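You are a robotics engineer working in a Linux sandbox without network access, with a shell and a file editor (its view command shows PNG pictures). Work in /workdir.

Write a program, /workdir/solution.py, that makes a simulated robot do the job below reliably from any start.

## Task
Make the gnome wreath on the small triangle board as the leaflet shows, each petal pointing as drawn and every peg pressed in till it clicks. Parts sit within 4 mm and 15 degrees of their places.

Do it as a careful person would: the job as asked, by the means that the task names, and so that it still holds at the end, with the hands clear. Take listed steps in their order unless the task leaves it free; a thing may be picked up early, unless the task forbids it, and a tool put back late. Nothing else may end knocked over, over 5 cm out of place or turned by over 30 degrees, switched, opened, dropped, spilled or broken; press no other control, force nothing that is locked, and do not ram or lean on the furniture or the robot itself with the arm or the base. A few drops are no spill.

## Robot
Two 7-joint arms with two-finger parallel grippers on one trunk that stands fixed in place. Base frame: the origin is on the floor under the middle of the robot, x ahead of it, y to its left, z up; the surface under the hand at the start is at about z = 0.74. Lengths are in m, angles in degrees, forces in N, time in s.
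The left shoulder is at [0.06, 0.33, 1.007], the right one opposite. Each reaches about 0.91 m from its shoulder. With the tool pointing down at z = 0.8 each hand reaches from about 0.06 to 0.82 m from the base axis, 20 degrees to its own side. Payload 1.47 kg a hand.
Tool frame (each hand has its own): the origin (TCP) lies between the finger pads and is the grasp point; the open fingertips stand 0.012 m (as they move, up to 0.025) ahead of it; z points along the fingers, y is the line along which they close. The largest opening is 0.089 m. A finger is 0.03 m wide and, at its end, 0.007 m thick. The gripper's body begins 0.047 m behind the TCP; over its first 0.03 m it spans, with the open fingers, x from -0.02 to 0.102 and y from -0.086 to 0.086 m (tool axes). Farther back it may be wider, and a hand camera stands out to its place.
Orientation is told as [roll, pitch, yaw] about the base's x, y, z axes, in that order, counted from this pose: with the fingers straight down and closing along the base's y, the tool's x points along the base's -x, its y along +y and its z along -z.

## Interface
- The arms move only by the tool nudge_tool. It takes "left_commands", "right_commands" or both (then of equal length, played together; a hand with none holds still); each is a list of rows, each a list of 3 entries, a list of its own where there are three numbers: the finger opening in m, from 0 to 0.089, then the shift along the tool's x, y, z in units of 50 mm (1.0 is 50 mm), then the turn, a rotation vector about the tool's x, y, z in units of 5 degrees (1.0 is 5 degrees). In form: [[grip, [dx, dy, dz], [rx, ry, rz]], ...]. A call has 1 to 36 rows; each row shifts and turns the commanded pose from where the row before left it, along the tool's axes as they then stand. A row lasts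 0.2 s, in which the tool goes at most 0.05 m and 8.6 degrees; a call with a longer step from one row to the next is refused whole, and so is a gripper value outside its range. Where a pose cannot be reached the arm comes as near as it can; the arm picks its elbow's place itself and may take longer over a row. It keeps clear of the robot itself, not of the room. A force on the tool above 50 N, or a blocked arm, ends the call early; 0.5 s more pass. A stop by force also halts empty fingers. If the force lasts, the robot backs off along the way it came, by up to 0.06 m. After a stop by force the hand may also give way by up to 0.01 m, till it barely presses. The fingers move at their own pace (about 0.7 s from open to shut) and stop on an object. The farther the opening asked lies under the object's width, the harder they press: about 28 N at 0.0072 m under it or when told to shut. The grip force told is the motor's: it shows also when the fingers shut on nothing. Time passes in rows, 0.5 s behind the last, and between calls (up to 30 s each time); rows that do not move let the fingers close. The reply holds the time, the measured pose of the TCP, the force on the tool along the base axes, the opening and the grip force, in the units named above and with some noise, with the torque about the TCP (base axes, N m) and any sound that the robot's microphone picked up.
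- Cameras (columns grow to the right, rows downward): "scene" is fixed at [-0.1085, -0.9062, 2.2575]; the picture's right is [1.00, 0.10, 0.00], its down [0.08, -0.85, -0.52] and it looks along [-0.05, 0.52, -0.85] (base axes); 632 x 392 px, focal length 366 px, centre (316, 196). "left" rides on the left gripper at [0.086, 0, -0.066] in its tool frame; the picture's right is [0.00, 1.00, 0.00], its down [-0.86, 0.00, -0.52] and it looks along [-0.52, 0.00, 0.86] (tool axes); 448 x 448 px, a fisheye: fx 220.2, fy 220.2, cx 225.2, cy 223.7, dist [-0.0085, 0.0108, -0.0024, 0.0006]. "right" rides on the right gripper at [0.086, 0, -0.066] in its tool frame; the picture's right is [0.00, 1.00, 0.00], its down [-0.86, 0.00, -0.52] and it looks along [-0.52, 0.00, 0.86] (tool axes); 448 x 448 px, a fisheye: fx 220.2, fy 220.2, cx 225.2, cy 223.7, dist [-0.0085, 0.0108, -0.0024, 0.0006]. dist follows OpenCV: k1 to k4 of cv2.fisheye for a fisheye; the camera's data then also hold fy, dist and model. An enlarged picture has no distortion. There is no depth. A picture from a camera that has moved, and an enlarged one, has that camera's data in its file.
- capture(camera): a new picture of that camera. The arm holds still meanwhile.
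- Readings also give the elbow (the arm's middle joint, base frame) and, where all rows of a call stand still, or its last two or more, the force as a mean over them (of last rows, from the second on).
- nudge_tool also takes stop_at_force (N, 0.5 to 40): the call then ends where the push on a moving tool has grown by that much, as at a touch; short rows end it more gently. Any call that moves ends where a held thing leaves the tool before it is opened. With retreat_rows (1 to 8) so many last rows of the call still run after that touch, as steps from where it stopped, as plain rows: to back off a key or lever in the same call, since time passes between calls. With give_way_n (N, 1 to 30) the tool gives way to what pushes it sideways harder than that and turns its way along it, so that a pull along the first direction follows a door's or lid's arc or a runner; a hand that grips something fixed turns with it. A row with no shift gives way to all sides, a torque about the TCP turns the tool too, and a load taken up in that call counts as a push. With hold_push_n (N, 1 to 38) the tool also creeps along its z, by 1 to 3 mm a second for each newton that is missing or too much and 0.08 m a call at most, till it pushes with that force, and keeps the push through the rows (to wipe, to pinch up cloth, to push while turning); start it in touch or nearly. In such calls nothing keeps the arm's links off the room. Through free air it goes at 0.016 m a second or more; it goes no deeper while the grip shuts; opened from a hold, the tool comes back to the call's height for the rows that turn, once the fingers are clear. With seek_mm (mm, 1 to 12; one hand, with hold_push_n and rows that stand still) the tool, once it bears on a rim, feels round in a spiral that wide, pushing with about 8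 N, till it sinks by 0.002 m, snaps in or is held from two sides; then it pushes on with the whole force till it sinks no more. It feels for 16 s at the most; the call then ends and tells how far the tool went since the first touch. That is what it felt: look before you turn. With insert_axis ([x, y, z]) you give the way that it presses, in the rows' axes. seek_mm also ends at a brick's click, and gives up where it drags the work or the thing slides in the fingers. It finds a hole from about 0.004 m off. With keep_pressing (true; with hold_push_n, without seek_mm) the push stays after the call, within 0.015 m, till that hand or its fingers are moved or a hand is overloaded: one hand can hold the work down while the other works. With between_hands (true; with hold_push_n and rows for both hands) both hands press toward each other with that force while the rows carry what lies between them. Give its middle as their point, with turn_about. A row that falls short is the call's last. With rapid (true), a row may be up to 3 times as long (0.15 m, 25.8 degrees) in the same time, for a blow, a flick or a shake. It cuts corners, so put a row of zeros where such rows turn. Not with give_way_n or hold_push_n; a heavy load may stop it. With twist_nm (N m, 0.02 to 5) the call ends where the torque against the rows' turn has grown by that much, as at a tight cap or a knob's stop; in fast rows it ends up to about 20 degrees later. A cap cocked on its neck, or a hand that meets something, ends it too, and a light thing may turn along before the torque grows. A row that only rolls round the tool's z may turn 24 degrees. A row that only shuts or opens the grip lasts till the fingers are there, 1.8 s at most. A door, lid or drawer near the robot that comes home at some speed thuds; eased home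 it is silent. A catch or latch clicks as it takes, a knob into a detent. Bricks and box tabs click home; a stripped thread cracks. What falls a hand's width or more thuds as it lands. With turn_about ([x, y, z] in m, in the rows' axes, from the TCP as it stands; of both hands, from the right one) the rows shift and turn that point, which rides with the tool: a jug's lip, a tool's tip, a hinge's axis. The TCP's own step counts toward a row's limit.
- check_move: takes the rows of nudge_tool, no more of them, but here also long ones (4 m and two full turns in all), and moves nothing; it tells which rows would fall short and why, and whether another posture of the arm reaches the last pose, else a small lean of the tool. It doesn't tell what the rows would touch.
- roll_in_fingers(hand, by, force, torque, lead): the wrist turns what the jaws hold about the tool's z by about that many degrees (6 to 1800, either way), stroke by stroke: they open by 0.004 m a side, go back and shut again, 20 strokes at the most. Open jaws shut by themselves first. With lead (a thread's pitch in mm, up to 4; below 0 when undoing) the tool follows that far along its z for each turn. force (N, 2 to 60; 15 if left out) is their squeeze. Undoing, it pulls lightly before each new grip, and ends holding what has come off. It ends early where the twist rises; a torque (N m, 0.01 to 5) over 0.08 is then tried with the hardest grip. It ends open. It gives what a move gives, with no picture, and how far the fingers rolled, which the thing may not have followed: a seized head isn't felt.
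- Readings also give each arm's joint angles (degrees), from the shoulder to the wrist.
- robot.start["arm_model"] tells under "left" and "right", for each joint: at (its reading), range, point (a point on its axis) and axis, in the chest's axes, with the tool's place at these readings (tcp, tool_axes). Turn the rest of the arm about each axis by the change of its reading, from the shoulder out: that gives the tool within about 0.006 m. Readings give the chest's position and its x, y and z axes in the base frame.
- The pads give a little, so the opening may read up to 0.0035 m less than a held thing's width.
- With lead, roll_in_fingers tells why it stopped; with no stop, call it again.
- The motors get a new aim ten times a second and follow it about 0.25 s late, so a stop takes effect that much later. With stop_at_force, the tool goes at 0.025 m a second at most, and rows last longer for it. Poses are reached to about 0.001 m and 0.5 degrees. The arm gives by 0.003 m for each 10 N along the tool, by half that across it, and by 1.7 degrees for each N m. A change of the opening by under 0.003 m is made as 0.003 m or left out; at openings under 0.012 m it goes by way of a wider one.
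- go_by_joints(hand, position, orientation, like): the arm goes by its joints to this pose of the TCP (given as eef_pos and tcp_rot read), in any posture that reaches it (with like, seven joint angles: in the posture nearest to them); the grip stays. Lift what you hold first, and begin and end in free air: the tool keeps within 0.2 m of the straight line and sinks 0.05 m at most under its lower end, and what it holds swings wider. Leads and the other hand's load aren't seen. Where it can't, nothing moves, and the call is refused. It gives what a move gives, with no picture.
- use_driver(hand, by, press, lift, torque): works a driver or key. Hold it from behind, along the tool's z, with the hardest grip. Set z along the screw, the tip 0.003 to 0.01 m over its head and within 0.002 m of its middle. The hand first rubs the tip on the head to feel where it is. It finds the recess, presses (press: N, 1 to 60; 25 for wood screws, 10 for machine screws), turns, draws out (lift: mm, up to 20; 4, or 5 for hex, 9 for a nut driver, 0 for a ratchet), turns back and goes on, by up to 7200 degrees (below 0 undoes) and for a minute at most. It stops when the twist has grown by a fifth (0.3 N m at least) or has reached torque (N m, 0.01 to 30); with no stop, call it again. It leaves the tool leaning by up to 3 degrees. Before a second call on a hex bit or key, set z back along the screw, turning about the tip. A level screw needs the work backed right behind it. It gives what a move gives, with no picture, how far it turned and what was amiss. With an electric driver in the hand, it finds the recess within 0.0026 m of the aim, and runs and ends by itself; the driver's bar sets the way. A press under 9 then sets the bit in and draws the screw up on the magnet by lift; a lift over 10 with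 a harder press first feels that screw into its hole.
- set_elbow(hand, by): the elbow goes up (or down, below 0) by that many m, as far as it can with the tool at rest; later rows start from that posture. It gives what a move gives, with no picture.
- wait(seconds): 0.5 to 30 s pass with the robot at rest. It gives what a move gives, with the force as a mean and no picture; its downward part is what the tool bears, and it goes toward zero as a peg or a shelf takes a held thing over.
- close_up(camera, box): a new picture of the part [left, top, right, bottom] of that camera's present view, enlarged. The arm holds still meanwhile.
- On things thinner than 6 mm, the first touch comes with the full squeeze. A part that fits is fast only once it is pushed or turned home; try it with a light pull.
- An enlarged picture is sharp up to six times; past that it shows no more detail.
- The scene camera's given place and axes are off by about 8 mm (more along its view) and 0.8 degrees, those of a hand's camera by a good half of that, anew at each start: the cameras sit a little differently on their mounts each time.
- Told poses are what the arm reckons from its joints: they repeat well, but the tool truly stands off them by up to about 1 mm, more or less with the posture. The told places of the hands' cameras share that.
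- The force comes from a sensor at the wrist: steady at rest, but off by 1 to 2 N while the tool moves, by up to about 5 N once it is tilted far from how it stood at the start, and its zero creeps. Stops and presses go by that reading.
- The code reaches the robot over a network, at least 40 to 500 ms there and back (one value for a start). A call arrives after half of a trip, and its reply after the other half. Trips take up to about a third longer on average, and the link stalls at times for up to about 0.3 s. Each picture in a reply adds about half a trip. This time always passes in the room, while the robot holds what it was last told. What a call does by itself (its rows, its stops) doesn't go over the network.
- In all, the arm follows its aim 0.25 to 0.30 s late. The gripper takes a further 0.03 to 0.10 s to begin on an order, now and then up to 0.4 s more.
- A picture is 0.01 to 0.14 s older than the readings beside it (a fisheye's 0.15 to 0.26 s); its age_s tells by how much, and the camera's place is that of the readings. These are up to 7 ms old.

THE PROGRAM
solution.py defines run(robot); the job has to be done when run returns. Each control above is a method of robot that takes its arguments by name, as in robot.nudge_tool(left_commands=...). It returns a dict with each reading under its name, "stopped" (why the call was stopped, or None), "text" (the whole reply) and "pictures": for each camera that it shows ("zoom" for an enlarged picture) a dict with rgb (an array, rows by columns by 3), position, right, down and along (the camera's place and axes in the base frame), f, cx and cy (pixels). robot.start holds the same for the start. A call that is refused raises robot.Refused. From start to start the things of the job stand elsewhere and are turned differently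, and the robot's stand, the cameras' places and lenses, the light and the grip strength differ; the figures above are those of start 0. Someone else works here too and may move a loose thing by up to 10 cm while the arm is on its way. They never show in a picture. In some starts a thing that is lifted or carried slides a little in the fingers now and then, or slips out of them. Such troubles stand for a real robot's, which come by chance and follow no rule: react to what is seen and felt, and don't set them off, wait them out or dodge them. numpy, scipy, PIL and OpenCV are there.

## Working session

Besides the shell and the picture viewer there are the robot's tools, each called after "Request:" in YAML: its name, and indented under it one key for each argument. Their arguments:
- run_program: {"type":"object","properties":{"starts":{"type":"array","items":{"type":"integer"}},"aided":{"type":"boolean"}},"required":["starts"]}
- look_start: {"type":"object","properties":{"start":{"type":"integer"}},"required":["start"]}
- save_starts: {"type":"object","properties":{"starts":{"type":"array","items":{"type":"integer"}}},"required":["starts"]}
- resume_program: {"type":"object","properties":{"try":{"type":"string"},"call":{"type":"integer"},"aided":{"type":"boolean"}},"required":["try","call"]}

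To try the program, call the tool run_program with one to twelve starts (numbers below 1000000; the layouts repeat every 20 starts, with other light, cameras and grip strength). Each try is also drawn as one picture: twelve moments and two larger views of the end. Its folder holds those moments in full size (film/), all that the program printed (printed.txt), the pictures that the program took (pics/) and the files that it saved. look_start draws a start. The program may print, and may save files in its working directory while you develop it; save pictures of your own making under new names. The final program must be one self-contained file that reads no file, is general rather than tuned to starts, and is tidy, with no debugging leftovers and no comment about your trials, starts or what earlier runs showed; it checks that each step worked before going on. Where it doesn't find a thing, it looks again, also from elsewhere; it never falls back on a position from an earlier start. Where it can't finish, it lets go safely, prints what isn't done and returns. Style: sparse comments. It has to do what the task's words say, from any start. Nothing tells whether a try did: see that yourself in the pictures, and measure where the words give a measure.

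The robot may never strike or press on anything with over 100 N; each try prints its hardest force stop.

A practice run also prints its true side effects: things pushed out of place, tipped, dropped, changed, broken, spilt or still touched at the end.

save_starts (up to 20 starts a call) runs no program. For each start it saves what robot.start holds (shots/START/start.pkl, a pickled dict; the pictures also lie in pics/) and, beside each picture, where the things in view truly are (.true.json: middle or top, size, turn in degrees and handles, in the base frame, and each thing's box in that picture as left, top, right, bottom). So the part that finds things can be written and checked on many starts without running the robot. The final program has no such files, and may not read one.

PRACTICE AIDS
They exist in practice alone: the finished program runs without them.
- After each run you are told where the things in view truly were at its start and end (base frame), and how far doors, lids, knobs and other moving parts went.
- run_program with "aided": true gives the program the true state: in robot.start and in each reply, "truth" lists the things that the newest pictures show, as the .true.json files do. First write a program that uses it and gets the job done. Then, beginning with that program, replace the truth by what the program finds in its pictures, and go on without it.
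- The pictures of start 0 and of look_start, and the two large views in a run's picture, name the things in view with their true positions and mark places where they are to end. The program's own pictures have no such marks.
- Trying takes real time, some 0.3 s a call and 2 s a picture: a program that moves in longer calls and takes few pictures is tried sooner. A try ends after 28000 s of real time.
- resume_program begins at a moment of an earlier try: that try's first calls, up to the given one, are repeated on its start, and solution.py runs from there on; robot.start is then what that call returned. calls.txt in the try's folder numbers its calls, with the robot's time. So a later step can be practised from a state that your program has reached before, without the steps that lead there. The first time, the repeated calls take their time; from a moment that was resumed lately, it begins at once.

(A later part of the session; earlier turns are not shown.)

```bash
cd /workdir; cat src/l_job.py
```

```text
# ---------------------------------------------------------------- the job

# A pinched part slides along the fingers and turns about their closing line; a clasped one turns any way.
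PINCHED, CLASPED = (1, 0.02, 1, 0.005, 1, 0.02, 0.5), (1, 0.08, 1, 1, 1, 1, 0.5)
PINCH = 0.018 * Z


def fit_in_hand(part, grasp, width, views):
    """The part's pose in the tool's frame, from pictures in that frame."""
    chance, swing = np.random.default_rng(0), 0.012 / part.solid.radius
    share = 1 if part.kind == 'snowflake' else np.clip((width - 2 * MM) / grasp.width, 0.58, 1)

    def fit_near(T, freedom, count):
        solid = part.solid.squashed(inv(T), share)
        upsets = chance.normal(0, [0.006, 0.006, 0.005, swing / 2, swing, swing], (count, 6)) * freedom[:6]
        starts = [T] + [shift(PINCH) @ twist(upset) @ shift(-PINCH) @ T for upset in upsets]
        return best_fit(solid, starts, views, [], freedom=freedom, pivot=PINCH, chance=0.33)

    fit = fit_near(inv(grasp.G), PINCHED, 50)
    if part.kind in BALLS or fit.score < 0.6:
        changes = look_alikes(part.kind)
        others = [fit_near(fit.T @ change, CLASPED, 130 // len(changes) if k else 80) for k, change in enumerate(changes)]
        other = max(others, key=lambda other: other.merit)
        if other.merit > fit.merit + (0.5 if part.kind in BALLS else 0.25 * abs(fit.merit)):
            return other
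    return fit


class Job:
    def __init__(self, robot):
        self.hands = Hands(robot)
        self.scene = None
        self.doubts = []
        self.failures = []

    # ---- moving about

    def travel(self, arm, goal, rest=0):
        """Goes up, across and down to the goal."""
        if arm.is_twisted and goal is not arm.rest:
            self.make_way(arm)
        level = self.scene.headroom(np.linspace(arm.aim[:3, 3], goal[:3, 3], 12)) + (0.05 if arm.part else 0)
        stops = [arm.aim] + [arm.over(T, level) for T in (arm.aim, goal)] + [goal]
        legs = [arm.path(start, end) for start, end in zip(stops, stops[1:]) if not np.allclose(start, end, atol=1e-4)]
        if not (arm.play(sum(legs, []) + [goal] * rest) and arm.is_at(goal, 0.025, 6 * DEG)):
            raise Setback(f"the {arm.side} hand didn't get where it was sent")

    def make_way(self, arm):
        if not arm.is_at(arm.rest, 0.02):
            self.travel(arm, arm.rest)
        arm.park()

    def feel_in(self, arm, goal, last):
        """Goes to the goal, the last stretch by touch."""
        arm.move(shift(unit(arm.aim[:3, 3] - goal[:3, 3]) * last) @ goal, step=0.025)
        arm.move(goal, step=0.005, stop_at_force=8)
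        if not arm.is_at(goal, 4 * MM, 4 * DEG):
            raise Setback(f'the {arm.side} hand met something on its way in')

    # ---- finding things

    def get_bearings(self):
        board = find_board(self.hands)
        views, boards = [], []
        for arm in self.hands:
            arm.other.park()
            slanted, upright = slanted_views(arm, board[:3, 3]), scan_side(arm, board)
            boards.append(calibrate(arm, slanted + upright, board))
            views += upright
        self.scene = Scene(pose(boards[0][:3, :3], np.mean(boards, axis=0)[:3, 3]))
        self.take_stock(views)

    def take_stock(self, views):
        scene = self.scene
        scene.parts = scene.having('placed', 'held')
        scene.check_holders(views)
        self.doubts = scene.search(views, apply(scene.kit, [0.07, 0, 0]), np.array([0.29, 0.56]), scene.wanting())

    def survey(self):
        views = []
        for arm in self.hands:
            self.make_way(arm.other)
            self.make_way(arm)
            views += scan_side(arm, self.scene.kit)
        self.scene.follow_board(from_above(views, self.scene.board[:3, 3]), 0.11)
        self.take_stock(views)
        self.scene.strictness = max(0.85 * self.scene.strictness, 0.6)

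    def circle(self, spot, radius):
        arm = self.hands.left if spot[1] > 0 else self.hands.right
        arm = arm.other if arm.part else arm
        self.make_way(arm.other)
        if arm.is_twisted:
            self.make_way(arm)
        level = self.scene.headroom(spot[None])
        arm.opening = FULL_OPEN
        self.travel(arm, arm.upright(np.r_[spot[:2], level], arm.sign * (290 if arm.q[6] > 0 else 10) * DEG))
        views = arm.circle(spot, radius, level)
        self.scene.follow_board(views)
        return views

    def look_for(self, kind, spot, radius):
        """Searches round the spot; tells whether such a part was found."""
        known = len(self.scene.parts)
        self.doubts = self.scene.search(self.circle(spot, radius), spot, radius * np.ones(2), [kind])[:1] + self.doubts
        return len(self.scene.parts) > known

    def find(self, kind):
        """Looks closely where such a part may be, else at the whole table again."""
        for k, (doubted, spot) in enumerate(self.doubts):
            if doubted == kind:
                del self.doubts[:k + 1]
                return self.look_for(kind, spot, 0.1)
        self.survey()

    def examine(self, part):
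        """Looks at the part from all round, or for it if it is gone."""
        scene = self.scene
        if part.state != 'dropped':
            views = self.circle(part.middle, part.solid.radius + 0.03)
            fit, sure = scene.refit(part.kind, [part.T], views, part)
            if sure:
                change = inv(part.T) @ fit.T
                if np.linalg.norm(change[:3, 3]) > 5 * MM or angle(change[:3, 2], Z) > 10 * DEG:
                    part.state = 'loose'
                part.T, part.examined = fit.T, True
                return
        scene.parts.remove(part)
        if not self.look_for(part.kind, part.middle, 0.14) and part.state == 'dropped':
            self.survey()

    def locate_board(self, arm, place):
        view = arm.look(apply(self.scene.board, place[:3, 3] / 2), 0.16)
        arm.part.T = arm.T @ inv(arm.grasp.G)
        if not self.scene.follow_board([view], 0.02):
            self.survey()
            raise Setback("the board isn't where it was")

    # ---- handling parts

    def fetch(self, planner, parts):
        """Takes the next action toward holding one of the parts, or toward making room to grasp it."""
        choice = planner.pick(parts)[1]
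        for other in self.scene.having('loose'):
            if choice is None and other not in parts and self.scene.gap_to(other, [(parts[0].kind, parts[0].T)]) < 0.03:
                choice = Planner(self.hands, self.scene, other.kind).pick([other])[1]
        part, arm, grasp, tool = choice or (parts[0], None, None, None)
        if not part.examined:
            self.examine(part)
        elif grasp is None or (len(part.misses) > 5 and part.state == 'loose'):
            self.drag(part)
        else:
            self.pick(part, arm, grasp, inv(part.T) @ tool)

    def pick(self, part, arm, grasp, G):
        self.make_way(arm.other)
        part.misses.append(grasp.G)
        arm.opening = grasp.opening
        self.travel(arm, part.T @ G @ shift(-0.07 * Z), rest=2)
        part.examined = False
        self.last_look(arm, part)
        way = self.scene.way_out(part)[0]
        self.feel_in(arm, part.T @ G, 0.03)
        self.grip(arm, part, grasp, part.T @ G)
        for step in (0.025 * way, 0.025 * way):
            if not arm.move(shift(step) @ arm.aim, step=0.005, stop_at_force=12):
                part.state, part.T = 'loose', arm.T @ inv(arm.grasp.G)
                part.misses.append(grasp.G)
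                self.let_go(arm)
                raise Setback(f'the {part.kind} is caught on something')

    def last_look(self, arm, part):
        view, things = arm.look(part.middle, part.solid.radius + 0.02), self.scene.things(part.middle, 0.1, part)
        fit = track(part.solid, part.T, [view], things, freedom=LEVEL)
        if fit.score < EVIDENCE[part.kind][0] / max(len(part.misses), 1.4) ** 0.5:
            raise Setback(f"the {part.kind} isn't where it was")
        if part.state == 'racked':
            self.scene.move_kit((fit.T - part.T)[:3, 3] / 2)
        part.T = fit.T

    def grip(self, arm, part, grasp, tool):
        arm.set_opening(0)
        if not max(0.3 * grasp.width - MM, 0.5 * MM) < arm.width < grasp.width + 5 * MM:
            part.empty_grips += arm.width < 3 * MM and part.state != 'held'
            arm.set_opening(grasp.opening)
            raise Setback(f"the fingers didn't close on the {part.kind} as meant")
        arm.part, arm.grasp = part, grasp._replace(G=grasp.G @ shift((inv(tool) @ arm.T)[:3, 3] * [1, 0, 1]))
        part.state, part.examined, part.empty_grips, part.tamps = 'held', False, 0, 0
        part.misses.pop()

    def let_go(self, arm):
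        arm.part = None
        arm.set_opening(max(arm.width, arm.grasp.width) + 11 * MM)
        arm.back_off(0.06)

    def drag(self, part):
        """Draws a part that can't be grasped a little way along, under the shut fingers."""
        if part.state == 'racked':
            raise Setback(f'no grasp fits the {part.kind}')
        things, chance = self.scene.things(part.middle, 0.1, part), np.random.default_rng(self.hands.calls)
        way = min((0.04 * heading(yaw) for yaw in chance.uniform(0, 2 * np.pi, 6)),
                  key=lambda way: max(self.scene.overlap(part.solid, shift(way * share) @ part.T, things) for share in (0.5, 1)))
        points = apply(part.T, part.solid.skin)
        top = points[np.argmax(points[:, 2] - 0.5 * np.linalg.norm(points - part.middle, axis=1))]
        arm, tool = self.fingertips_on(top, np.arctan2(way[1], way[0]))
        part.state, part.examined, part.misses = 'loose', False, []
        self.travel(arm, shift(0.04 * Z) @ tool)
        arm.touch_down(shift(-0.02 * Z) @ tool)
        arm.bear_down(3)
        arm.move(shift(way) @ arm.aim, step=0.005, stop_at_force=8)
        arm.back_off(0.05)

    def fingertips_on(self, point, yaw):
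        """The free arm and its upright pose that best put the shut fingertips on the point."""
        options = [(arm, pose(tool_rotation(yaw + turn), point + fingertip(0) * Z)) for arm in self.hands for turn in (0, np.pi)]
        arm, tool = min(options, key=lambda option: option[0].strain(option[1]) + np.linalg.norm(option[0].T[:3, 3] - point))
        self.make_way(arm.other)
        arm.opening = 0.0
        return arm, tool

    def set_down(self, arm):
        part = arm.part
        tool = Planner(self.hands, self.scene, part.kind).free_spot(arm)
        self.make_way(arm.other)
        self.travel(arm, shift(Z * 2 * part.solid.radius) @ tool)
        arm.move(tool, step=0.005, stop_at_force=4)
        part.state, part.T, part.examined = 'loose', arm.T @ inv(arm.grasp.G), False
        self.let_go(arm)

    def show(self, holder):
        """The other hand's pictures of the held part from three sides, in the holder's frame."""
        looker, solid = holder.other, holder.part.solid
        shown = [pose(tool_rotation(holder.sign * yaw * DEG, -holder.sign * 55 * DEG * X), MEETING) for yaw in (55, 115, 175)]
        if holder.is_twisted:
            self.make_way(holder)
        shown = shown[::-1] if holder.q[6] > -60 * DEG else shown
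        self.travel(holder, shown[0])
        looker.opening = FULL_OPEN
        self.travel(looker, looker.facing(apply(shown[0], 0.025 * Z), looker.sign * 90 * DEG, 0.17 + solid.radius,
                                          15 * DEG, -looker.sign * 60 * DEG * X), rest=2)
        views = []
        for T in shown:
            if views:
                holder.move(T, rest=2)
            middle = apply(holder.T @ inv(holder.grasp.G), solid.middle)
            views.append(looker.look(middle, solid.radius + 0.025).relative_to(holder.T))
        self.make_way(looker)
        return views

    def inspect(self, holder):
        """Measures how the part sits in the fingers; tells whether it was made out."""
        part = holder.part
        fit = fit_in_hand(part, holder.grasp, holder.width, self.show(holder))
        part.examined = fit.score > EVIDENCE[part.kind][0]
        if part.examined:
            holder.grasp = holder.grasp._replace(G=inv(fit.T))
        return part.examined

    def hand_over(self, giver, grasp, T):
        taker, part = giver.other, giver.part
        self.travel(giver, T @ giver.grasp.G, rest=1)
        tool = giver.T @ inv(giver.grasp.G) @ grasp.G
        part.misses.append(grasp.G)
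        part.examined = False
        taker.opening = grasp.opening
        self.travel(taker, tool @ shift(-0.17 * Z))
        try:
            self.feel_in(taker, tool, 0.04)
            self.grip(taker, part, grasp, tool)
        except Setback:
            taker.back_off(0.17)
            self.make_way(taker)
            raise
        self.let_go(giver)
        giver.back_off(0.1)
        self.make_way(giver)

    def press(self, arm, place, tool):
        """Presses the held part in at its place and lets go of it."""
        scene, part = self.scene, arm.part
        G, clicks = inv(scene.board) @ tool, self.hands.clicks
        part.examined = False
        self.failures.append(arm)
        self.travel(arm, HOVER @ scene.board @ G, rest=2)
        self.locate_board(arm, place)
        goal, most = scene.board @ G, 38 if arm.grasp.firm else 6

        def is_on_rim():
            return self.hands.clicks == clicks and (arm.T - goal)[2, 3] > 6 * MM

        arm.move(shift(0.03 * Z) @ goal, step=0.025)
        arm.push_home(goal, most)
        if is_on_rim() and len(self.failures) > 1 and (arm.T - goal)[2, 3] < PEG + 5 * MM:
            arm.play([arm.aim] * 3, hold_push_n=10, seek_mm=5, insert_axis=(-goal[2, :3]).tolist())
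            if self.hands.clicks == clicks:
                arm.push_home(shift((arm.T - goal)[:3, 3] * [1, 1, 0]) @ goal, most)
        if is_on_rim():
            raise Setback(f"the {part.kind} didn't find its hole")
        part.state, part.T = 'loose', shift((arm.T - goal)[:3, 3] * [1, 1, 0]) @ scene.board @ place
        self.let_go(arm)
        if self.hands.clicks > clicks or self.tamp(part):
            part.state, part.T = 'placed', scene.board @ place

    def tamp(self, part):
        """Pushes a part that stands in its hole down with the shut fingers; tells whether it clicked."""
        clicks, top = self.hands.clicks, TOPS[part.kind] * MM
        part.examined = False
        part.tamps += 1
        for x in (0, -0.04, 0.04) if part.kind == 'brim' else (0,):
            if self.hands.clicks == clicks:
                arm, tool = self.fingertips_on(apply(part.T, [x, 0, top]), np.arctan2(part.T[1, 1], part.T[0, 1]))
                G = inv(part.T) @ tool
                self.travel(arm, shift(0.06 * Z) @ tool, rest=2)
                self.last_look(arm, part)
                arm.move(shift(0.025 * Z) @ part.T @ G, step=0.025)
                arm.push_home(part.T @ G)
                arm.back_off(0.05)
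        return self.hands.clicks > clicks

    # ---- the order of things

    def in_the_way(self, kind, place, gap=0.012):
        return [part for part in self.scene.having('loose') if self.scene.gap_to(part, [(kind, self.scene.board @ place)]) < gap]

    def carry_on(self, holder, kind, place):
        """Takes the next action with a held part."""
        part = holder.part
        if part.kind == kind and not self.in_the_way(kind, place) and (part.examined or self.inspect(holder)):
            planner = Planner(self.hands, self.scene, kind, place, self.failures)
            cost, tool = planner.seating(holder, holder.grasp)
            anew = starting_anew(holder.grasp) + 3
            choice = planner.hand_over(holder, min(cost - 2, anew))
            if choice is not None:
                return self.hand_over(holder, *choice)
            if cost < anew:
                return self.press(holder, place, tool)
        return self.set_down(holder)

    def advance(self, kind, place):
        """Takes the next action toward filling this place."""
        scene = self.scene
        for arm in self.hands:
            if arm.part:
                return self.carry_on(arm, kind, place)
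        for part in scene.having('dropped'):
            return self.examine(part)
        for part in scene.having('loose'):
            if part.kind == kind and part.examined and part.tamps < 3 and sits(part, scene.board @ place):
                if self.tamp(part):
                    part.state, part.T = 'placed', scene.board @ place
                return None
        planner = Planner(self.hands, scene, kind, place, self.failures)
        blocking = self.in_the_way(kind, place, 0.012 if planner.seat_is_free() else 0.04)
        for part in sorted(blocking, key=lambda part: part.kind == kind):
            return self.fetch(planner if part.kind == kind else Planner(self.hands, scene, part.kind), [part])
        parts = [part for part in scene.having('racked', 'loose') if part.kind == kind]
        return self.fetch(planner, parts) if parts else self.find(kind)

    def recover(self):
        """Notes what was dropped or never there, and gets the hands clear of the things."""
        scene = self.scene
        for arm in self.hands:
            if arm.part and arm.width < 0.5 * MM:
                part, arm.part = arm.part, None
                part.state, part.T = 'dropped', shift(np.r_[arm.T[:2, 3], scene.table + 0.02] - part.solid.middle)
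        for part in scene.having('loose'):
            if part.empty_grips > 2:
                scene.parts.remove(part)
                scene.phantoms.append(part.middle)
        for arm in self.hands:
            if arm.T[2, 3] < scene.table + 0.11:
                arm.move(shift(0.05 * (Z if arm.part else -arm.aim[:3, 2])) @ arm.aim, step=0.01)

    def mend(self):
        """Sees to the parts that were heard to pop out again."""
        scene, hands = self.scene, self.hands

        def missing():
            return len(scene.having('placed')) - hands.caught

        if any(arm.part for arm in hands):
            return
        if missing() > 0:
            views = self.circle(hands.last_pop, 0.13)
            near = sorted(scene.having('placed'), key=lambda part: np.linalg.norm((part.T[:3, 3] - hands.last_pop)[:2]))[:3]
            for part in near:
                things = scene.things(part.middle, 0.1, part)
                fit = track(part.solid, part.T, views, things)
                if missing() > 0 and not (sits(part, fit.T) and scene.confirms(part.kind, fit, views, things, 0.7)):
                    part.state, part.examined = 'loose', False
            for part in near:
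                if missing() > 0 and part.state == 'placed':
                    T, part.state = part.T, 'loose'
                    self.tamp(part)
                    part.state, part.T = 'placed', T
        hands.caught = len(scene.having('placed'))

    def fill(self, kind, place):
        self.failures, self.scene.strictness = [], 1.0
        for _ in range(50):
            try:
                self.recover()
                self.mend()
                if self.scene.is_filled(place):
                    return
                self.advance(kind, place)
            except Setback as setback:
                print(f'{setback}; trying again')
        raise Setback(f'too many tries at a {kind}')

    def build(self):
        self.get_bearings()
        for _ in range(2 * len(PLACES)):
            for kind, places in self.scene.vacancies()[:1]:
                self.fill(kind, min(places, key=lambda place: len(self.in_the_way(kind, place))))

    def wind_up(self):
        """Puts down what is still held and takes the hands out of the way."""
        self.recover()
        for arm in self.hands:
            if arm.part:
                self.set_down(arm)
            self.make_way(arm)


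def run(robot):
    job = Job(robot)
    try:
        job.build()
    except Setback as setback:
        print(f'Giving up: {setback}.')
    if job.scene:
        try:
            job.wind_up()
        except Setback as setback:
            print(f'The hands may not be clear: {setback}.')
    left = job.scene.vacancies() if job.scene else STEPS
    print('Not pressed in: ' + ', '.join(f'{len(places)} x {kind}' for kind, places in left) if left else 'The wreath is done.')
```

```bash
cd /workdir; cat src/k_plan.py src/j_grasps.py
```

```text
# ---------------------------------------------------------------- planning
# A cost of one is a small drawback; an infinite cost rules a choice out.

PASS_COST = 4.0
MEETING = np.array([0.42, 0.0, 0.97])
HOVER = shift(0.1 * Z)


def cheapest(options, rate, limit=np.inf):
    """The best of some (least cost, option) pairs under the limit, given a slow rating of what else each costs."""
    best = limit, None
    for least, option in sorted(options, key=lambda pair: pair[0]):
        if least >= best[0]:
            break
        extra, choice = rate(option, best[0] - least)
        if least + extra < best[0]:
            best = least + extra, choice
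    return best


def sparse(points, middle):
    """All the points close to the middle, and ever fewer farther out."""
    chance = np.random.default_rng(0).random(len(points))
    return points[chance * ((points - middle) ** 2).sum(1) ** 1.5 < 0.055 ** 3]


def crowding(tool, widths, points, least=-4):
    """The cost of how close the hand comes to the points."""
    gap = min(gripper(width).distance(apply(inv(tool), points)).min() for width in widths) / MM
    return np.inf if gap < least else 0.6 * max(4 - gap, 0) + 2 * max(0.5 - gap, 0)


def tilt(tool):
    return angle(tool[:3, 2], -Z)


def clash(kind, given, width, taken):
    """The cost of how close two hands on one part come. Balls are too small for two."""
    if kind in BALLS or angle(given.G[:3, 2], taken.G[:3, 2]) < 65 * DEG:
        return np.inf
    holding, opened = (sparse(apply(given.G, gripper(w).skin), SOLIDS[kind].middle) for w in (width, given.width + 10 * MM))
    shut = 0.6 * taken.width
    return max(crowding(taken.G, [taken.opening, shut], holding, least=0.5), crowding(taken.G, [shut], opened, least=0))


@lru_cache(maxsize=None)
def usual_clash(kind, first, second):
    given, taken = GRASPS[kind][first], GRASPS[kind][second]
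    return min(clash(kind, given, 0.7 * given.width, taken._replace(G=spin @ taken.G)) for spin in spins(kind))


def starting_anew(grasp):
    """The cost of setting the part down and picking it up again."""
    return 13 + tilt(grasp.G) / (45 * DEG)


class Planner:
    """Plans for a part of this kind that is to fill the place, or with no place only to be moved."""

    def __init__(self, hands, scene, kind, place=None, failures=()):
        self.hands, self.scene, self.kind, self.failures = hands, scene, kind, failures
        self.seat = None if place is None else scene.board @ place
        self.onward = lru_cache(maxsize=None)(self.cost_onward)

    @cached_property
    def around_seat(self):
        return self.surroundings(self.seat[:3, 3])

    def surroundings(self, middle, without=None):
        table = np.mgrid[-0.25:0.25:0.004, -0.25:0.25:0.004, 0:1].reshape(3, -1).T + [*middle[:2], self.scene.table]
        skins = [apply(T, solid.skin) for solid, T in self.scene.things(middle, 0.2, without)]
        return sparse(np.vstack([table] + skins), middle)

    def seating(self, arm, grasp):
        """The cost of pressing the part in from this grasp, and the tool's pose for it."""
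        if grasp.passes or tilt(self.seat @ grasp.G) > 62 * DEG:
            return np.inf, None

        def rate(tool, limit):
            cost = crowding(tool, (grasp.width, grasp.width + 9 * MM), self.around_seat, least=-1)
            if cost < limit:
                cost += max(arm.strain(tool), arm.strain(HOVER @ tool))
            return cost + self.failures.count(arm) ** 2, tool

        return cheapest([((tilt(self.seat @ grasp.G) / (30 * DEG)) ** 2 + 0.5 * (k > 0), self.seat @ spin @ grasp.G)
                         for k, spin in enumerate(spins(self.kind))], rate)

    def cost_onward(self, arm, index, passes=2):
        """What follows once the arm has this grasp costs so much more than its least count of hand-overs."""
        if self.seat is None:
            return 0
        grasps = GRASPS[self.kind]

        def rate(taken, limit):
            cost = self.onward(arm.other, taken, passes - 1)
            return cost + (usual_clash(self.kind, index, taken) if cost < limit else 0), None

        options = [(PASS_COST * (1 + taken.passes) + taken.cost, k) for k, taken in enumerate(grasps) if taken.passes < passes]
        limit = min(self.seating(arm, grasps[index])[0], starting_anew(grasps[index]))
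        return cheapest([] if self.kind in BALLS else options, rate, limit)[0] - PASS_COST * grasps[index].passes

    def seat_is_free(self):
        return any(self.onward(arm, k, 0) < 10 for k, grasp in enumerate(GRASPS[self.kind]) if not grasp.passes for arm in self.hands)

    def rank(self, part, parts):
        """Loose parts go first, above all from the wreath's room, unless racked ones hem them in."""
        if part.state == 'racked':
            return 0
        racked = [(other.kind, other.T) for other in parts if other.state == 'racked']
        if self.scene.gap_to(part, self.scene.wreath()) < 0.02:
            return -20 - 2 * part.examined
        return (6 if racked and self.scene.gap_to(part, racked) < 0.03 else -14) - 2 * part.examined

    def choices(self, part):
        """All grasps of the part with their least costs; those that failed before cost more."""
        for index, grasp in enumerate(GRASPS[self.kind]):
            for spin in spins(self.kind):
                G = spin @ grasp.G
                doubt = sum(2.5 * np.exp(-np.abs(G - miss).sum()) + 0.5 * (G[:3, 2] @ miss[:3, 2] > 0.9) for miss in part.misses)
                yield grasp.cost + doubt + PASS_COST * grasp.passes, index, grasp._replace(G=G)

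    def pick(self, parts):
        """The best part to take, with the arm, the grasp and the tool's pose."""
        options, around = [], {}
        for part in parts:
            rank = self.rank(part, parts)
            for cost, index, grasp in self.choices(part):
                for skew, extra in SKEWS[:1] if self.kind in BALLS else SKEWS:
                    tool = part.T @ grasp.G @ skew
                    for arm in self.hands if tilt(tool) < 62 * DEG else []:
                        across_body = max(-arm.sign * part.middle[1], 0)
                        options.append((rank + cost + extra + (tilt(tool) / (35 * DEG)) ** 2 + across_body * (5 + 30 * across_body),
                                        (part, arm, index, grasp, tool)))

        def rate(option, limit):
            part, arm, index, grasp, tool = option
            if part not in around:
                way, catches = self.scene.way_out(part)
                around[part] = self.surroundings(part.middle, part), 5.0 * catches + 2 * (way[2] < 1)
            points, cost = around[part]
            cost += crowding(tool, (grasp.width, grasp.opening), points)
            if cost < limit:
                cost += min(0.02 * (gripper(grasp.opening).distance(apply(inv(tool), self.scene.clutter)) < 0).sum(), 3)
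                cost += max(arm.strain(tool), arm.strain(tool @ shift(-0.07 * Z)))
            if cost < limit:
                cost += self.onward(arm, index)
            return cost, (part, arm, grasp, tool)

        return cheapest(options, rate)

    def free_spot(self, arm):
        """A tool pose at the table's height, clear of all things and of the places to be filled."""
        scene = self.scene
        things = [(BOARD, scene.board)] + scene.leaflet + [(part.solid, part.T) for part in scene.parts if part is not arm.part]
        things += [(SOLIDS[kind], T) for kind, T in scene.wreath()]
        taken = cKDTree(np.vstack([scene.clutter] + [apply(T, solid.skin) for solid, T in things])[:, :2])
        spots = [(0.23, y) for y in np.arange(-0.45, 0.46, 0.03)] + [(x, y) for x in (-0.115, 0.115) for y in (0.07, 0.1, 0.13)]
        R = tool_rotation(arm.sign * 90 * DEG)
        if self.kind in BALLS:
            lowering = between(-R @ arm.grasp.G[2, :3], -Z)
            R = rot(unit(lowering) * np.clip(np.linalg.norm(lowering) - 55 * DEG, 0, 35 * DEG)) @ R
        tools = [pose(R, apply(scene.kit, [x, y, TABLE]) + 0.025 * Z) for x, y in spots]
        return cheapest([(100 * max(0.1 - taken.query(tool[:2, 3])[0], 0), tool) for tool in tools],
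                        lambda tool, limit: (arm.strain(HOVER @ tool), tool))[1]

    def meeting(self, giver, given, taken):
        """The cost and the part's pose at which both arms hold it with ease."""
        apart = unit(given.G[:3, 2] - taken.G[:3, 2]) * giver.sign
        along = unit(np.cross(apart, np.cross(given.G[:3, 2] + taken.G[:3, 2] + 1e-3 * given.G[:3, 0], apart)))
        level = np.array([np.cross(apart, along), -apart, -along])

        def rate(T, limit):
            cost = giver.strain(T @ given.G)
            for back in (0, 0.15):
                cost += giver.other.strain(T @ taken.G @ shift(-back * Z)) / 2 if cost < limit else 0
            return cost, T

        poses = [pose(rot(Z * yaw * DEG) @ rot(Y * pitch * DEG) @ level, MEETING) @ shift(-SOLIDS[self.kind].middle)
                 for pitch in range(0, 360, 30) for yaw in (0, -25, 25)]
        return cheapest([(sum((tilt(T @ grasp.G) / (90 * DEG)) ** 4 / 2 for grasp in (given, taken)) + 0.3 * (k % 3 > 0), T)
                         for k, T in enumerate(poses)], rate)

    def hand_over(self, giver, limit):
        """The other arm's best grasp of the part that the giver holds, and the part's pose for it."""
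        def rate(option, limit):
            index, grasp = option
            cost = clash(self.kind, giver.grasp, giver.width, grasp)
            if cost < limit:
                cost += self.onward(giver.other, index)
            if cost >= limit:
                return np.inf, None
            strain, T = self.meeting(giver, giver.grasp, grasp)
            return cost + strain, (grasp, T)

        return cheapest([(PASS_COST + cost, (index, grasp)) for cost, index, grasp in self.choices(giver.part)], rate, limit)[1]


# ---------------------------------------------------------------- grasps

# G is the tool's pose in the part's frame. Passes counts the hand-overs before it can be pressed in.
# A part pivots under a hard push unless the grasp is firm.
Grasp = namedtuple('Grasp', 'G width opening passes cost firm')

BALLS = ('nose', 'pompom')
SYMMETRY = {'brim': 2, 'snowflake': 6, 'nose': 24, 'pompom': 24}


def spins(kind):
    return turned(Z, np.linspace(0, 360, SYMMETRY.get(kind, 1), endpoint=False), 0 * Z)


# Small tilts of a grasp that the closing fingers take out again, with their costs.
SKEWS = list(zip(turned(X, (0, -16, 16), 0.018 * Z), (0, 1.2, 1.2)))


def grips(point, approach, closing, depth, width, passes, cost, firm=True):
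    """Grasps whose fingertips reach depth past the point, either way round, opened wide or just enough."""
    origin = np.array(point) * MM + approach * (depth * MM - fingertip(width * MM))
    return [Grasp(pose(np.array([np.cross(side, approach), side, approach]).T, origin),
                  width * MM, (width + play) * MM, passes, cost + extra, firm)
            for side in (closing, -closing) for play, extra in ((16, 0), (9, 1))]


def peg_grips():
    return [grasp for turn in range(0, 180, 45) for grasp in grips((0, 0, -1.5), Z, heading(turn * DEG), 0, 6, 1, 7)]


def on_leaf(along):
    return LEAF_ROOT + along * (LEAF_TIP - LEAF_ROOT)


def petal_grips():
    found = peg_grips() + grips((2.5, 0, 14), -Z, Y, 8, 25, 0, 3, firm=False)
    for x, pitch, cost in ((-4.5, 0, 0), (-4.5, 20, 1), (-3, 40, 2)):
        found += grips((x, 0, 14), rot(-Y * pitch * DEG) @ -Z, Y, 8, 17, 0, cost)
    for pitch in (70, 100, 130, 155, 180, 205, 225):
        found += grips((-1, 0, 6), rot(-Y * pitch * DEG) @ -Z, Y, 6, 17, 2, 0)
    for turn in range(-30, 211, 20):
        for along, depth, cost in ((0.55, 10, 0), (0.55, 4, 1.5), (0.4, 9, 1), (0.68, 8, 0.7)):
            found += grips(on_leaf(along), rot(LEAF_NORMAL * turn * DEG) @ Y, LEAF_NORMAL, depth, 11, 1,
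                           cost + 2 * (abs(turn - 90) > 100))
    for pitch in (0, -20, 20):
        for face, passes in ((1, 1), (-1, 2)):
            found += grips(on_leaf(0.5), rot(Y * pitch * DEG) @ LEAF_NORMAL * face, Y, 4, 43, passes, 3 + abs(pitch) / 20)
    return found


def ball_grips(radius, height):
    found = []
    for pitch in range(0, 166, 15):
        approach = rot(Y * pitch * DEG) @ -Z
        for roll in (0, -35, 35) if pitch else (0,):
            for depth, cost in ((10, 0), (6, 0.7)):
                found += grips(height * Z, approach, rot(approach * roll * DEG) @ Y, depth, 2 * radius,
                               int(pitch > 60), cost + abs(roll) / 35)
    return found


def brim_grips():
    found = []
    for x in (0, -35, 35, -65, 65):
        for pitch in (0, -25, 25):
            cost, R = abs(x) / 40 + abs(pitch) / 25, rot(Y * pitch * DEG)
            found += grips((x, 0, 17.5), R @ -Z, Y, 7, 31, int(abs(x) > 40), cost)
            found += grips((x, 0, 17.5), R @ Z, Y, 7, 31, 1, cost)
            if abs(x) != 35:
                found += grips((x, 0, 17.5), rot(Z * pitch * DEG) @ Y, Z, 7, 35, 1, cost)
    return found


def snowflake_grips():
    knob = [grasp for turn in (0, 30) for grasp in grips((0, 0, 5.5), -Z, heading(turn * DEG), 0, 14.6, 0, 0)]
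    return knob + peg_grips() + grips((0, 0, 2.2), Z, X, 1.5, 44, 1, 1) + grips((0, 11, 2.2), -Y, Z, 0, 4, 2, 0)


GRASPS = {'white petal': petal_grips(), 'red petal': petal_grips(), 'brim': brim_grips(),
          'nose': ball_grips(20.8, 20.5), 'pompom': ball_grips(19.4, 24), 'snowflake': snowflake_grips()}
```

```bash
cd /workdir; cat src/i_scene.py src/h_setup.py src/d_camera.py
```

```text
# ---------------------------------------------------------------- the model of the table

def turned(axis, degrees, about):
    return [shift(about) @ pose(rot(axis * turn * DEG)) @ shift(-about) for turn in degrees]


def look_alikes(kind):
    """Changes of pose that leave the part's outline much the same."""
    if 'petal' in kind:
        middle = (LEAF_ROOT + LEAF_TIP) / 2 * MM
        return [end @ roll for end in turned(LEAF_NORMAL, (0, 180), middle)
                for roll in turned(LEAF_AXIS, range(0, 360, 60), middle)]
    if kind == 'brim':
        return [shift(X * along) @ roll for roll in turned(X, range(0, 360, 90), Z * 0.0175)
                for along in (0, -0.008, 0.008)]
    if kind == 'snowflake':
        return [flip @ spin for flip in turned(X, (0, 180), Z * 0.002)
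                for spin in turned(Z, (0, 20, 40), Z * 0.002)]
    middle = SOLIDS[kind].pieces[0].mean(0)
    return [shift(middle) @ pose(rot(between(Z, way))) @ shift(-middle) for way in np.vstack([Z, directions(120)])]


class Part:
    """A part and what is known of it. Its state is 'racked', 'loose', 'held', 'dropped' or 'placed'."""

    def __init__(self, kind, T, state):
        self.kind, self.solid, self.T, self.state = kind, SOLIDS[kind], T, state
        self.examined = state == 'racked'
        self.misses, self.empty_grips, self.tamps = [], 0, 0

    @property
    def middle(self):
        return apply(self.T, self.solid.middle)


def sits(part, seat):
    """Whether the part stands in its hole as it should at this seat, pressed home or not."""
    off = inv(seat) @ part.T
    turn = min(np.linalg.norm(rotvec(off @ spin)) for spin in spins(part.kind))
    return np.linalg.norm(off[:2, 3]) < 4 * MM and abs(off[2, 3]) < 7 * MM and turn < 13 * DEG


class Scene:
    def __init__(self, board):
        self.kit = self.board = board
        self.table = board[2, 3] + TABLE
        self.parts = []
        self.leaflet = []
        self.clutter = np.zeros((0, 3))
        self.phantoms = []
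        self.strictness = 1.0

    def having(self, *states):
        return [part for part in self.parts if part.state in states]

    def is_filled(self, place):
        return any(np.linalg.norm((part.T - self.board @ place)[:3, 3]) < MM for part in self.having('placed'))

    def vacancies(self):
        """The unfinished steps with their empty places."""
        steps = [(kind, [place for place in places if not self.is_filled(place)]) for kind, places in STEPS]
        return [(kind, places) for kind, places in steps if places]

    def things(self, near, reach=0.2, without=None):
        """The solids with their poses that lie near a point."""
        parts = [part for part in self.parts if part is not without and part.state not in ('held', 'dropped')
                 and np.linalg.norm(part.middle - near) < reach + part.solid.radius]
        return [(RACKS, self.kit), (BOARD, self.board)] + self.leaflet + [(part.solid, part.T) for part in parts]

    def follow_board(self, views, reach=0.0):
        """Finds the board anew, since it lies loose on the tray; tells whether it was made out."""
        screens = [(part.solid, part.T) for part in self.parts if part.state != 'dropped']
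        fit = track(BOARD, self.board, views, screens, (8, 5, 3, 2), LEVEL)
        if fit.score < 0.5 and reach:
            offsets = np.arange(-reach, reach + MM, 0.01)
            fit = best_fit(BOARD, [shift([x, y, 0]) @ self.board for x in offsets for y in offsets], views, screens, freedom=LEVEL)
        if fit.score > 0.5:
            for part in self.having('placed'):
                part.T = fit.T @ inv(self.board) @ part.T
            self.board = fit.T
        return fit.score > 0.5

    def move_kit(self, offset):
        self.kit = shift(offset) @ self.kit
        for part in self.having('racked'):
            part.T = shift(offset) @ part.T

    def wreath(self):
        return [(kind, self.board @ place) for kind, place in PLACES]

    def gap_to(self, part, others):
        """How far, seen from above, the part lies from parts of these kinds and poses."""
        cover = np.vstack([apply(T, SOLIDS[kind].skin[::4]) for kind, T in others])
        return cKDTree(cover[:, :2]).query(apply(part.T, part.solid.skin[::4])[:, :2])[0].min()

    def headroom(self, points):
        """The height at which a hand with its load passes over these points."""
        level = self.table + 0.17
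        while any(solid.distance(apply(inv(T), points * [1, 1, 0] + level * Z)).min() < 0.07 for solid, T in self.leaflet):
            level += 0.02
        return level

    def overlap(self, solid, T, things):
        """How deep the solid would reach into the table or the things, but for pegs in holes."""
        points = apply(T, solid.skin[::3])
        holes = np.vstack([apply(self.kit, HOLDER_HOLES), apply(self.board, HOLES)])
        points = points[cKDTree(holes[:, :2]).query(points[:, :2])[0] > 5 * MM]
        return max([self.table - points[:, 2].min()] + [-other.distance(apply(inv(U), points)).min() for other, U in things])

    def way_out(self, part):
        """The direction in which the part is best lifted, and whether it catches even so."""
        things = self.things(part.middle, 0.1, part)
        ways = [Z] + [unit(heading(yaw * DEG) + rise * Z) for rise in (1, 0.4) for yaw in range(0, 360, 45)]
        depths = []
        for way in ways:
            depths.append(max(self.overlap(part.solid, shift(way * far) @ part.T, things) for far in (0.015, 0.03, 0.045)))
            if depths[-1] < 2 * MM or part.state == 'racked':
                return way, False
        return ways[np.argmin(depths)], True

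    def confirms(self, kind, fit, views, things, strictness=1.0):
        least_score, least_colour = np.array(EVIDENCE[kind]) * self.strictness * strictness
        return fit.score > least_score and colour_share(kind, fit.T, views, things) > least_colour

    def check_holders(self, views):
        for kind, place in HOLDERS:
            part = Part(kind, self.kit @ place, 'racked')
            seen, things = from_above(views, part.middle), self.things(part.middle, 0.05)
            fit = track(part.solid, part.T, seen, things, (3, 2, 1.5), LEVEL)
            if self.confirms(kind, fit, seen, things) and np.linalg.norm(fit.T[:3, 3] - part.T[:3, 3]) < 3 * MM:
                part.T = fit.T
                self.parts.append(part)

    def find_leaflet(self, cloud):
        """Looks for a broad slope behind the tray and fills the space under it."""
        behind = cloud[apply(inv(self.kit), cloud)[:, 0] > 0.18] - self.table * Z
        best = np.zeros((0, 3)), 0, 0, 0
        for yaw in np.arange(-45, 46) * DEG:
            for slope in np.arange(35, 71, 5) * DEG:
                foot = behind @ (heading(yaw) - Z / np.tan(slope))
                bins = np.round(foot / 0.004)
                values, counts = np.unique(bins[behind[:, 2] > 0.012], return_counts=True)
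                if len(counts) and counts.max() > best[1]:
                    best = behind[np.abs(bins - values[counts.argmax()]) <= 1], counts.max(), yaw, slope
        points, count, yaw, slope = best
        if count > 100:
            points = clumps(points, 0.04, 1)[0] @ rot(Z * yaw) / MM
            foot, sides = np.median(points[:, 0] - points[:, 2] / np.tan(slope)), [points[:, 1].min() - 5, points[:, 1].max() + 5]
            wedge = np.vstack([box((foot - 4, foot + 400), sides, [0]), box([foot + 240 / np.tan(slope)], sides, [244])])
            self.leaflet = [(Solid(wedge), pose(rot(Z * yaw), self.table * Z))]

    def unexplained(self, cloud, things):
        for solid, T in things:
            near = np.linalg.norm(cloud - apply(T, solid.middle), axis=1) < solid.radius + 0.01
            near[near] = solid.distance(apply(inv(T), cloud[near])) < (2.5 if solid in (RACKS, BOARD) else 4) * MM
            cloud = cloud[~near]
        return cloud

    def refit(self, kind, starts, views, without=None):
        """The best fit among these poses and the look-alikes of the best, and whether it convinces."""
        solid = SOLIDS[kind]
        things = self.things(apply(starts[0], solid.middle), 0.12, without)

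        def penalty(T):
            return 2 * max(self.overlap(solid, T, things) / MM - 3, 0)

        fit = best_fit(solid, starts, views, things, penalty)
        if fit.score < 0.7 * EVIDENCE[kind][0]:
            return fit, False
        fit = best_fit(solid, [fit.T @ change for change in look_alikes(kind)], views, things, penalty)
        spots = [apply(T, other.middle) for other, T in things] + self.phantoms
        taken = np.linalg.norm(spots - apply(fit.T, solid.middle), axis=1).min() < 6 * MM
        return fit, self.confirms(kind, fit, views, things, 0.85 if without else 1) and penalty(fit.T) < 5 and not taken

    def wanting(self):
        """The kinds of which fewer parts are known than the job takes."""
        return [kind for kind in SOLIDS
                if sum(part.kind == kind for part in self.parts) < sum(entry[0] == kind for entry in PLACES)]

    def search(self, views, middle, span, kinds):
        """Adds the loose parts that the pictures show within span of the middle; returns doubtful spots."""
        cloud = edge_cloud(views, middle[:2] - span, middle[:2] + span, self.table, 1.25 * MM)
        cloud = cloud[cloud[:, 2] > self.table + 2.5 * MM]
        if not self.leaflet:
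            self.find_leaflet(cloud)
        cloud = self.unexplained(cloud, self.things(middle, 1))
        doubts = []
        for kind in kinds:
            solid, coloured = SOLIDS[kind], beside_colour(kind, cloud, views)
            queue = clumps(coloured, 7 * MM, 30)
            while queue:
                clump = queue.pop(0)
                nearby = coloured[cKDTree(clump).query(coloured)[0] < solid.radius]
                starts = distinct(solid, guesses(solid, nearby, clump, self.table), 8)
                fit, sure = self.refit(kind, starts, from_above(views, clump.mean(0)))
                spot = apply(fit.T, solid.middle)
                if np.any(np.abs(spot - middle)[:2] > span) or len(from_above(views, spot)) < 3:
                    continue
                if sure:
                    self.parts.append(Part(kind, fit.T, 'loose'))
                    cloud, coloured, *queue = (self.unexplained(points, [(solid, fit.T)])
                                               for points in [cloud, coloured, clump] + queue)
                    queue = [points for points in queue if len(points) >= 30]
                else:
                    doubts.append((fit.score * colour_share(kind, fit.T, from_above(views, spot), []), kind, spot))
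        kept = np.any(np.abs(self.clutter[:, :2] - middle[:2]) > span, axis=1)
        self.clutter = np.vstack([self.clutter[kept]] + clumps(cloud, 5 * MM, 60))
        return [(kind, spot) for _, kind, spot in sorted(doubts, key=lambda doubt: -doubt[0])]


# ---------------------------------------------------------------- getting one's bearings

def holes_seen(view, board):
    return dark_dots(view, 6.5 * MM * view.f / np.linalg.norm(view.eye - board[:3, 3]))


def find_board(hands):
    """The board's rough pose, from the pattern of its holes."""
    for x, y in ((0.45, 0), (0.45, 0.18), (0.45, -0.18), (0.6, 0), (0.35, 0.1), (0.35, -0.1)):
        arm = hands.left if y >= 0 else hands.right
        guess = shift([x, y, TABLE_HEIGHT - TABLE])
        arm.other.park()
        arm.move(arm.facing(guess[:3, 3], arm.sign * 90 * DEG, 0.38, 20 * DEG), rest=2)
        view = arm.look(guess[:3, 3], 0.25)
        dots = holes_seen(view, guess)
        if len(dots) >= 10:
            board, count = max((match_pattern(view.on_level(dots, guess[2, 3] + rise), HOLES, 4 * MM)
                                for rise in (0, -0.015, 0.015)), key=lambda match: match[1])
            if count >= 12:
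                return board
    raise Setback("the board isn't in sight")


def slanted_views(arm, target):
    away = heading(arm.bearing(target))
    views = []
    for turn, lean in ((20, 0 * Z), (110, 25 * away), (110, -25 * away), (200, 30 * np.cross(away, Z))):
        arm.move(arm.facing(target, arm.bearing(target) + arm.sign * turn * DEG, 0.24, 15 * DEG, lean * DEG), rest=2)
        views.append(arm.look(target, 0.16))
    return views


def scan_side(arm, kit):
    """Pictures straight down over this arm's half of the table."""
    side = arm.sign * np.sign(kit[1, 1])
    views = []
    for lane, x in enumerate((0.21, 0.09, -0.03, -0.15)):
        eyes = [apply(kit, [x + 0.025 * (-1) ** k, side * (0.06 * (1 - lane % 2) + 0.12 * k), 0.29]) for k in range(5)]
        views += arm.fly_over(eyes[::-1] if lane % 2 else eyes)
    return views


def calibrate(arm, views, board):
    """Fits the camera's seat on the hand and its tint; returns the board's pose as this arm sees it."""
    dots = [holes_seen(view, board) for view in views]

    def level(x):
        return pose(rot(Z * x[9]), x[6:9])

    def misses(x, pairs):
        for view in views:
            view.set_mount(CAMERA_MOUNT @ twist(x))
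        errors = [(view.project(apply(level(x), holes)) - pixels).ravel() for view, holes, pixels in pairs]
        return np.concatenate(errors + [x[:3] / 0.02, x[3:6] / 0.05])

    x = np.r_[np.zeros(6), board[:3, 3], rotvec(board)[2]]
    for tolerance in (18, 10, 4, 2):
        pairs = []
        for view, pixels in zip(views, dots):
            miss, nearest = cKDTree(view.on_level(pixels, x[8])).query(apply(level(x), HOLES))
            pairs.append((view, HOLES[miss < tolerance * MM], pixels[nearest[miss < tolerance * MM]]))
        x = least_squares(misses, x, loss='soft_l1', f_scale=0.3, x_scale=1e-3, args=(pairs,)).x
        misses(x, pairs)
    if sum(len(holes) for _, holes, _ in pairs) < 40:
        raise Setback("too few of the board's holes are seen")
    arm.mount, arm.cast = CAMERA_MOUNT @ twist(x), colour_cast(views[:4], level(x))
    for view in views:
        view.cast = arm.cast
    return level(x)


# ---------------------------------------------------------------- cameras

CAMERA_MOUNT = pose(np.array([Y, [-0.8557, 0, -0.5175], [-0.5175, 0, 0.8557]]).T, [0.086, 0, -0.066])

# From the logarithms of the colours to brightness, red over green and green over blue.
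TONES = np.array([[0.2, 1, 0], [0.4, -1, 1], [0.4, 0, -1]], np.float32)


class View:
    """An undistorted picture from a hand's camera, with both hands as they stood."""

    def __init__(self, picture, side, tool, mount, hands, cast=(0, 0, 0)):
        self.rgb = np.ascontiguousarray(picture['rgb'])
        self.f = picture['f']
        self.centre = np.array([picture['cx'], picture['cy']]) - 0.5
        self.side, self.tool, self.hands, self.cast = side, tool, hands, cast
        self.size = np.array(self.rgb.shape[1::-1])
        self.set_mount(mount)

    def set_mount(self, mount):
        self.T = self.tool @ mount
        self.eye = self.T[:3, 3]

    def relative_to(self, T):
        """Moves the view into this frame."""
        mount = inv(self.tool) @ self.T
        self.tool, self.hands = inv(T) @ self.tool, [(inv(T) @ tool, width) for tool, width in self.hands]
        self.set_mount(mount)
        return self

    def local(self, points):
        return (points - self.eye) @ self.T[:3, :3]

    def project(self, points):
        q = self.local(points)
        return self.f * q[..., :2] / np.maximum(q[..., 2:], 1e-3) + self.centre

    def rays(self, pixels):
        q = (np.asarray(pixels) - self.centre) / self.f
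        return np.concatenate([q, np.ones_like(q[..., :1])], axis=-1) @ self.T[:3, :3].T

    def on_level(self, pixels, z):
        d = self.rays(pixels)
        return self.eye + d * (z - self.eye[2]) / np.minimum(d[..., 2:], -1e-3)

    @cached_property
    def light(self):
        return cv2.GaussianBlur(self.rgb.astype(np.float32), (0, 0), 0.8) + 8

    @property
    def tones(self):
        return (np.log(self.light) @ TONES - self.cast).astype(np.float32)

    def sample(self, picture, points):
        pixels = self.project(points).astype(np.float32).reshape(len(points), -1, 2)
        values = cv2.remap(picture, pixels, None, cv2.INTER_LINEAR, borderMode=cv2.BORDER_REPLICATE)
        return values.reshape(points.shape[:-1] + picture.shape[2:])

    def tones_at(self, points):
        return np.log(self.sample(self.light, points[None])[0]) @ TONES - self.cast

    def holds(self, pixels, margin=0):
        return np.all((pixels >= margin) & (pixels <= self.size - 1 - margin), axis=-1)


def dark_dots(view, diameter):
    """Middles of the dark dots of about this many pixels across on a pale grey ground."""
    smooth = cv2.GaussianBlur(view.rgb.astype(np.float32), (0, 0), 0.7)
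    size = 2 * int(diameter * 1.1) + 3
    ground = cv2.morphologyEx(smooth, cv2.MORPH_CLOSE, cv2.getStructuringElement(cv2.MORPH_ELLIPSE, (size, size)))
    depth = 1 - smooth[..., 2] / (ground[..., 2] + 1)
    labels, _ = ndimage.label((depth > 0.3) & (ground[..., 2] > 0.7 * ground[..., 0]) & (ground[..., 2] > 35))
    dots = []
    for k, (rows, cols) in enumerate(ndimage.find_objects(labels)):
        blob = labels[rows, cols] == k + 1
        if not 0.12 * diameter ** 2 < blob.sum() < 2.5 * diameter ** 2 or blob.mean() < 0.5:
            continue
        top, left = max(rows.start - 2, 0), max(cols.start - 2, 0)
        weight = np.clip((depth[top:rows.stop + 2, left:cols.stop + 2] - 0.12) / 0.35, 0, 1)
        row, col = ndimage.center_of_mass(weight)
        dots.append((left + col, top + row))
    return np.array(dots).reshape(-1, 2)


def match_pattern(points, pattern, tolerance):
    """The level pose that lays the most pattern points on the points, and how many it lays."""
    found, model = points[:, 0] + 1j * points[:, 1], pattern[:, 0] + 1j * pattern[:, 1]
    i, j = np.triu_indices(len(found), 1)
    a, b = np.nonzero(np.abs(model[:, None] - model) > 0.07)
    m, n = np.nonzero(np.abs(np.abs(found[i] - found[j])[:, None] - np.abs(model[a] - model[b])) < tolerance)
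    if not len(m):
        return None, 0
    turn = np.exp(1j * np.angle((found[j] - found[i])[m] / (model[b] - model[a])[n]))
    origin = (found[i] + found[j])[m] / 2 - turn * (model[a] + model[b])[n] / 2
    laid = origin[:, None] + turn[:, None] * model
    miss = cKDTree(points[:, :2]).query(np.stack([laid.real, laid.imag], -1), distance_upper_bound=tolerance)[0]
    k = np.argmin(np.minimum(miss, tolerance).sum(1))
    T = pose(rot(Z * np.angle(turn[k])), [origin[k].real, origin[k].imag, points[0, 2]])
    return T, int((miss[k] < tolerance).sum())


def colour_cast(views, board):
    """The tint that a camera gives the grey board."""
    spots = apply(board, np.array([(x, y, 0) for x in range(-30, 31, 10) for y in range(-130, 60, 10)]) * MM)
    tones = [view.tones_at(spots)[view.holds(view.project(spots))] for view in views]
    return np.median(np.vstack(tones), axis=0) * [0, 1, 1]
```

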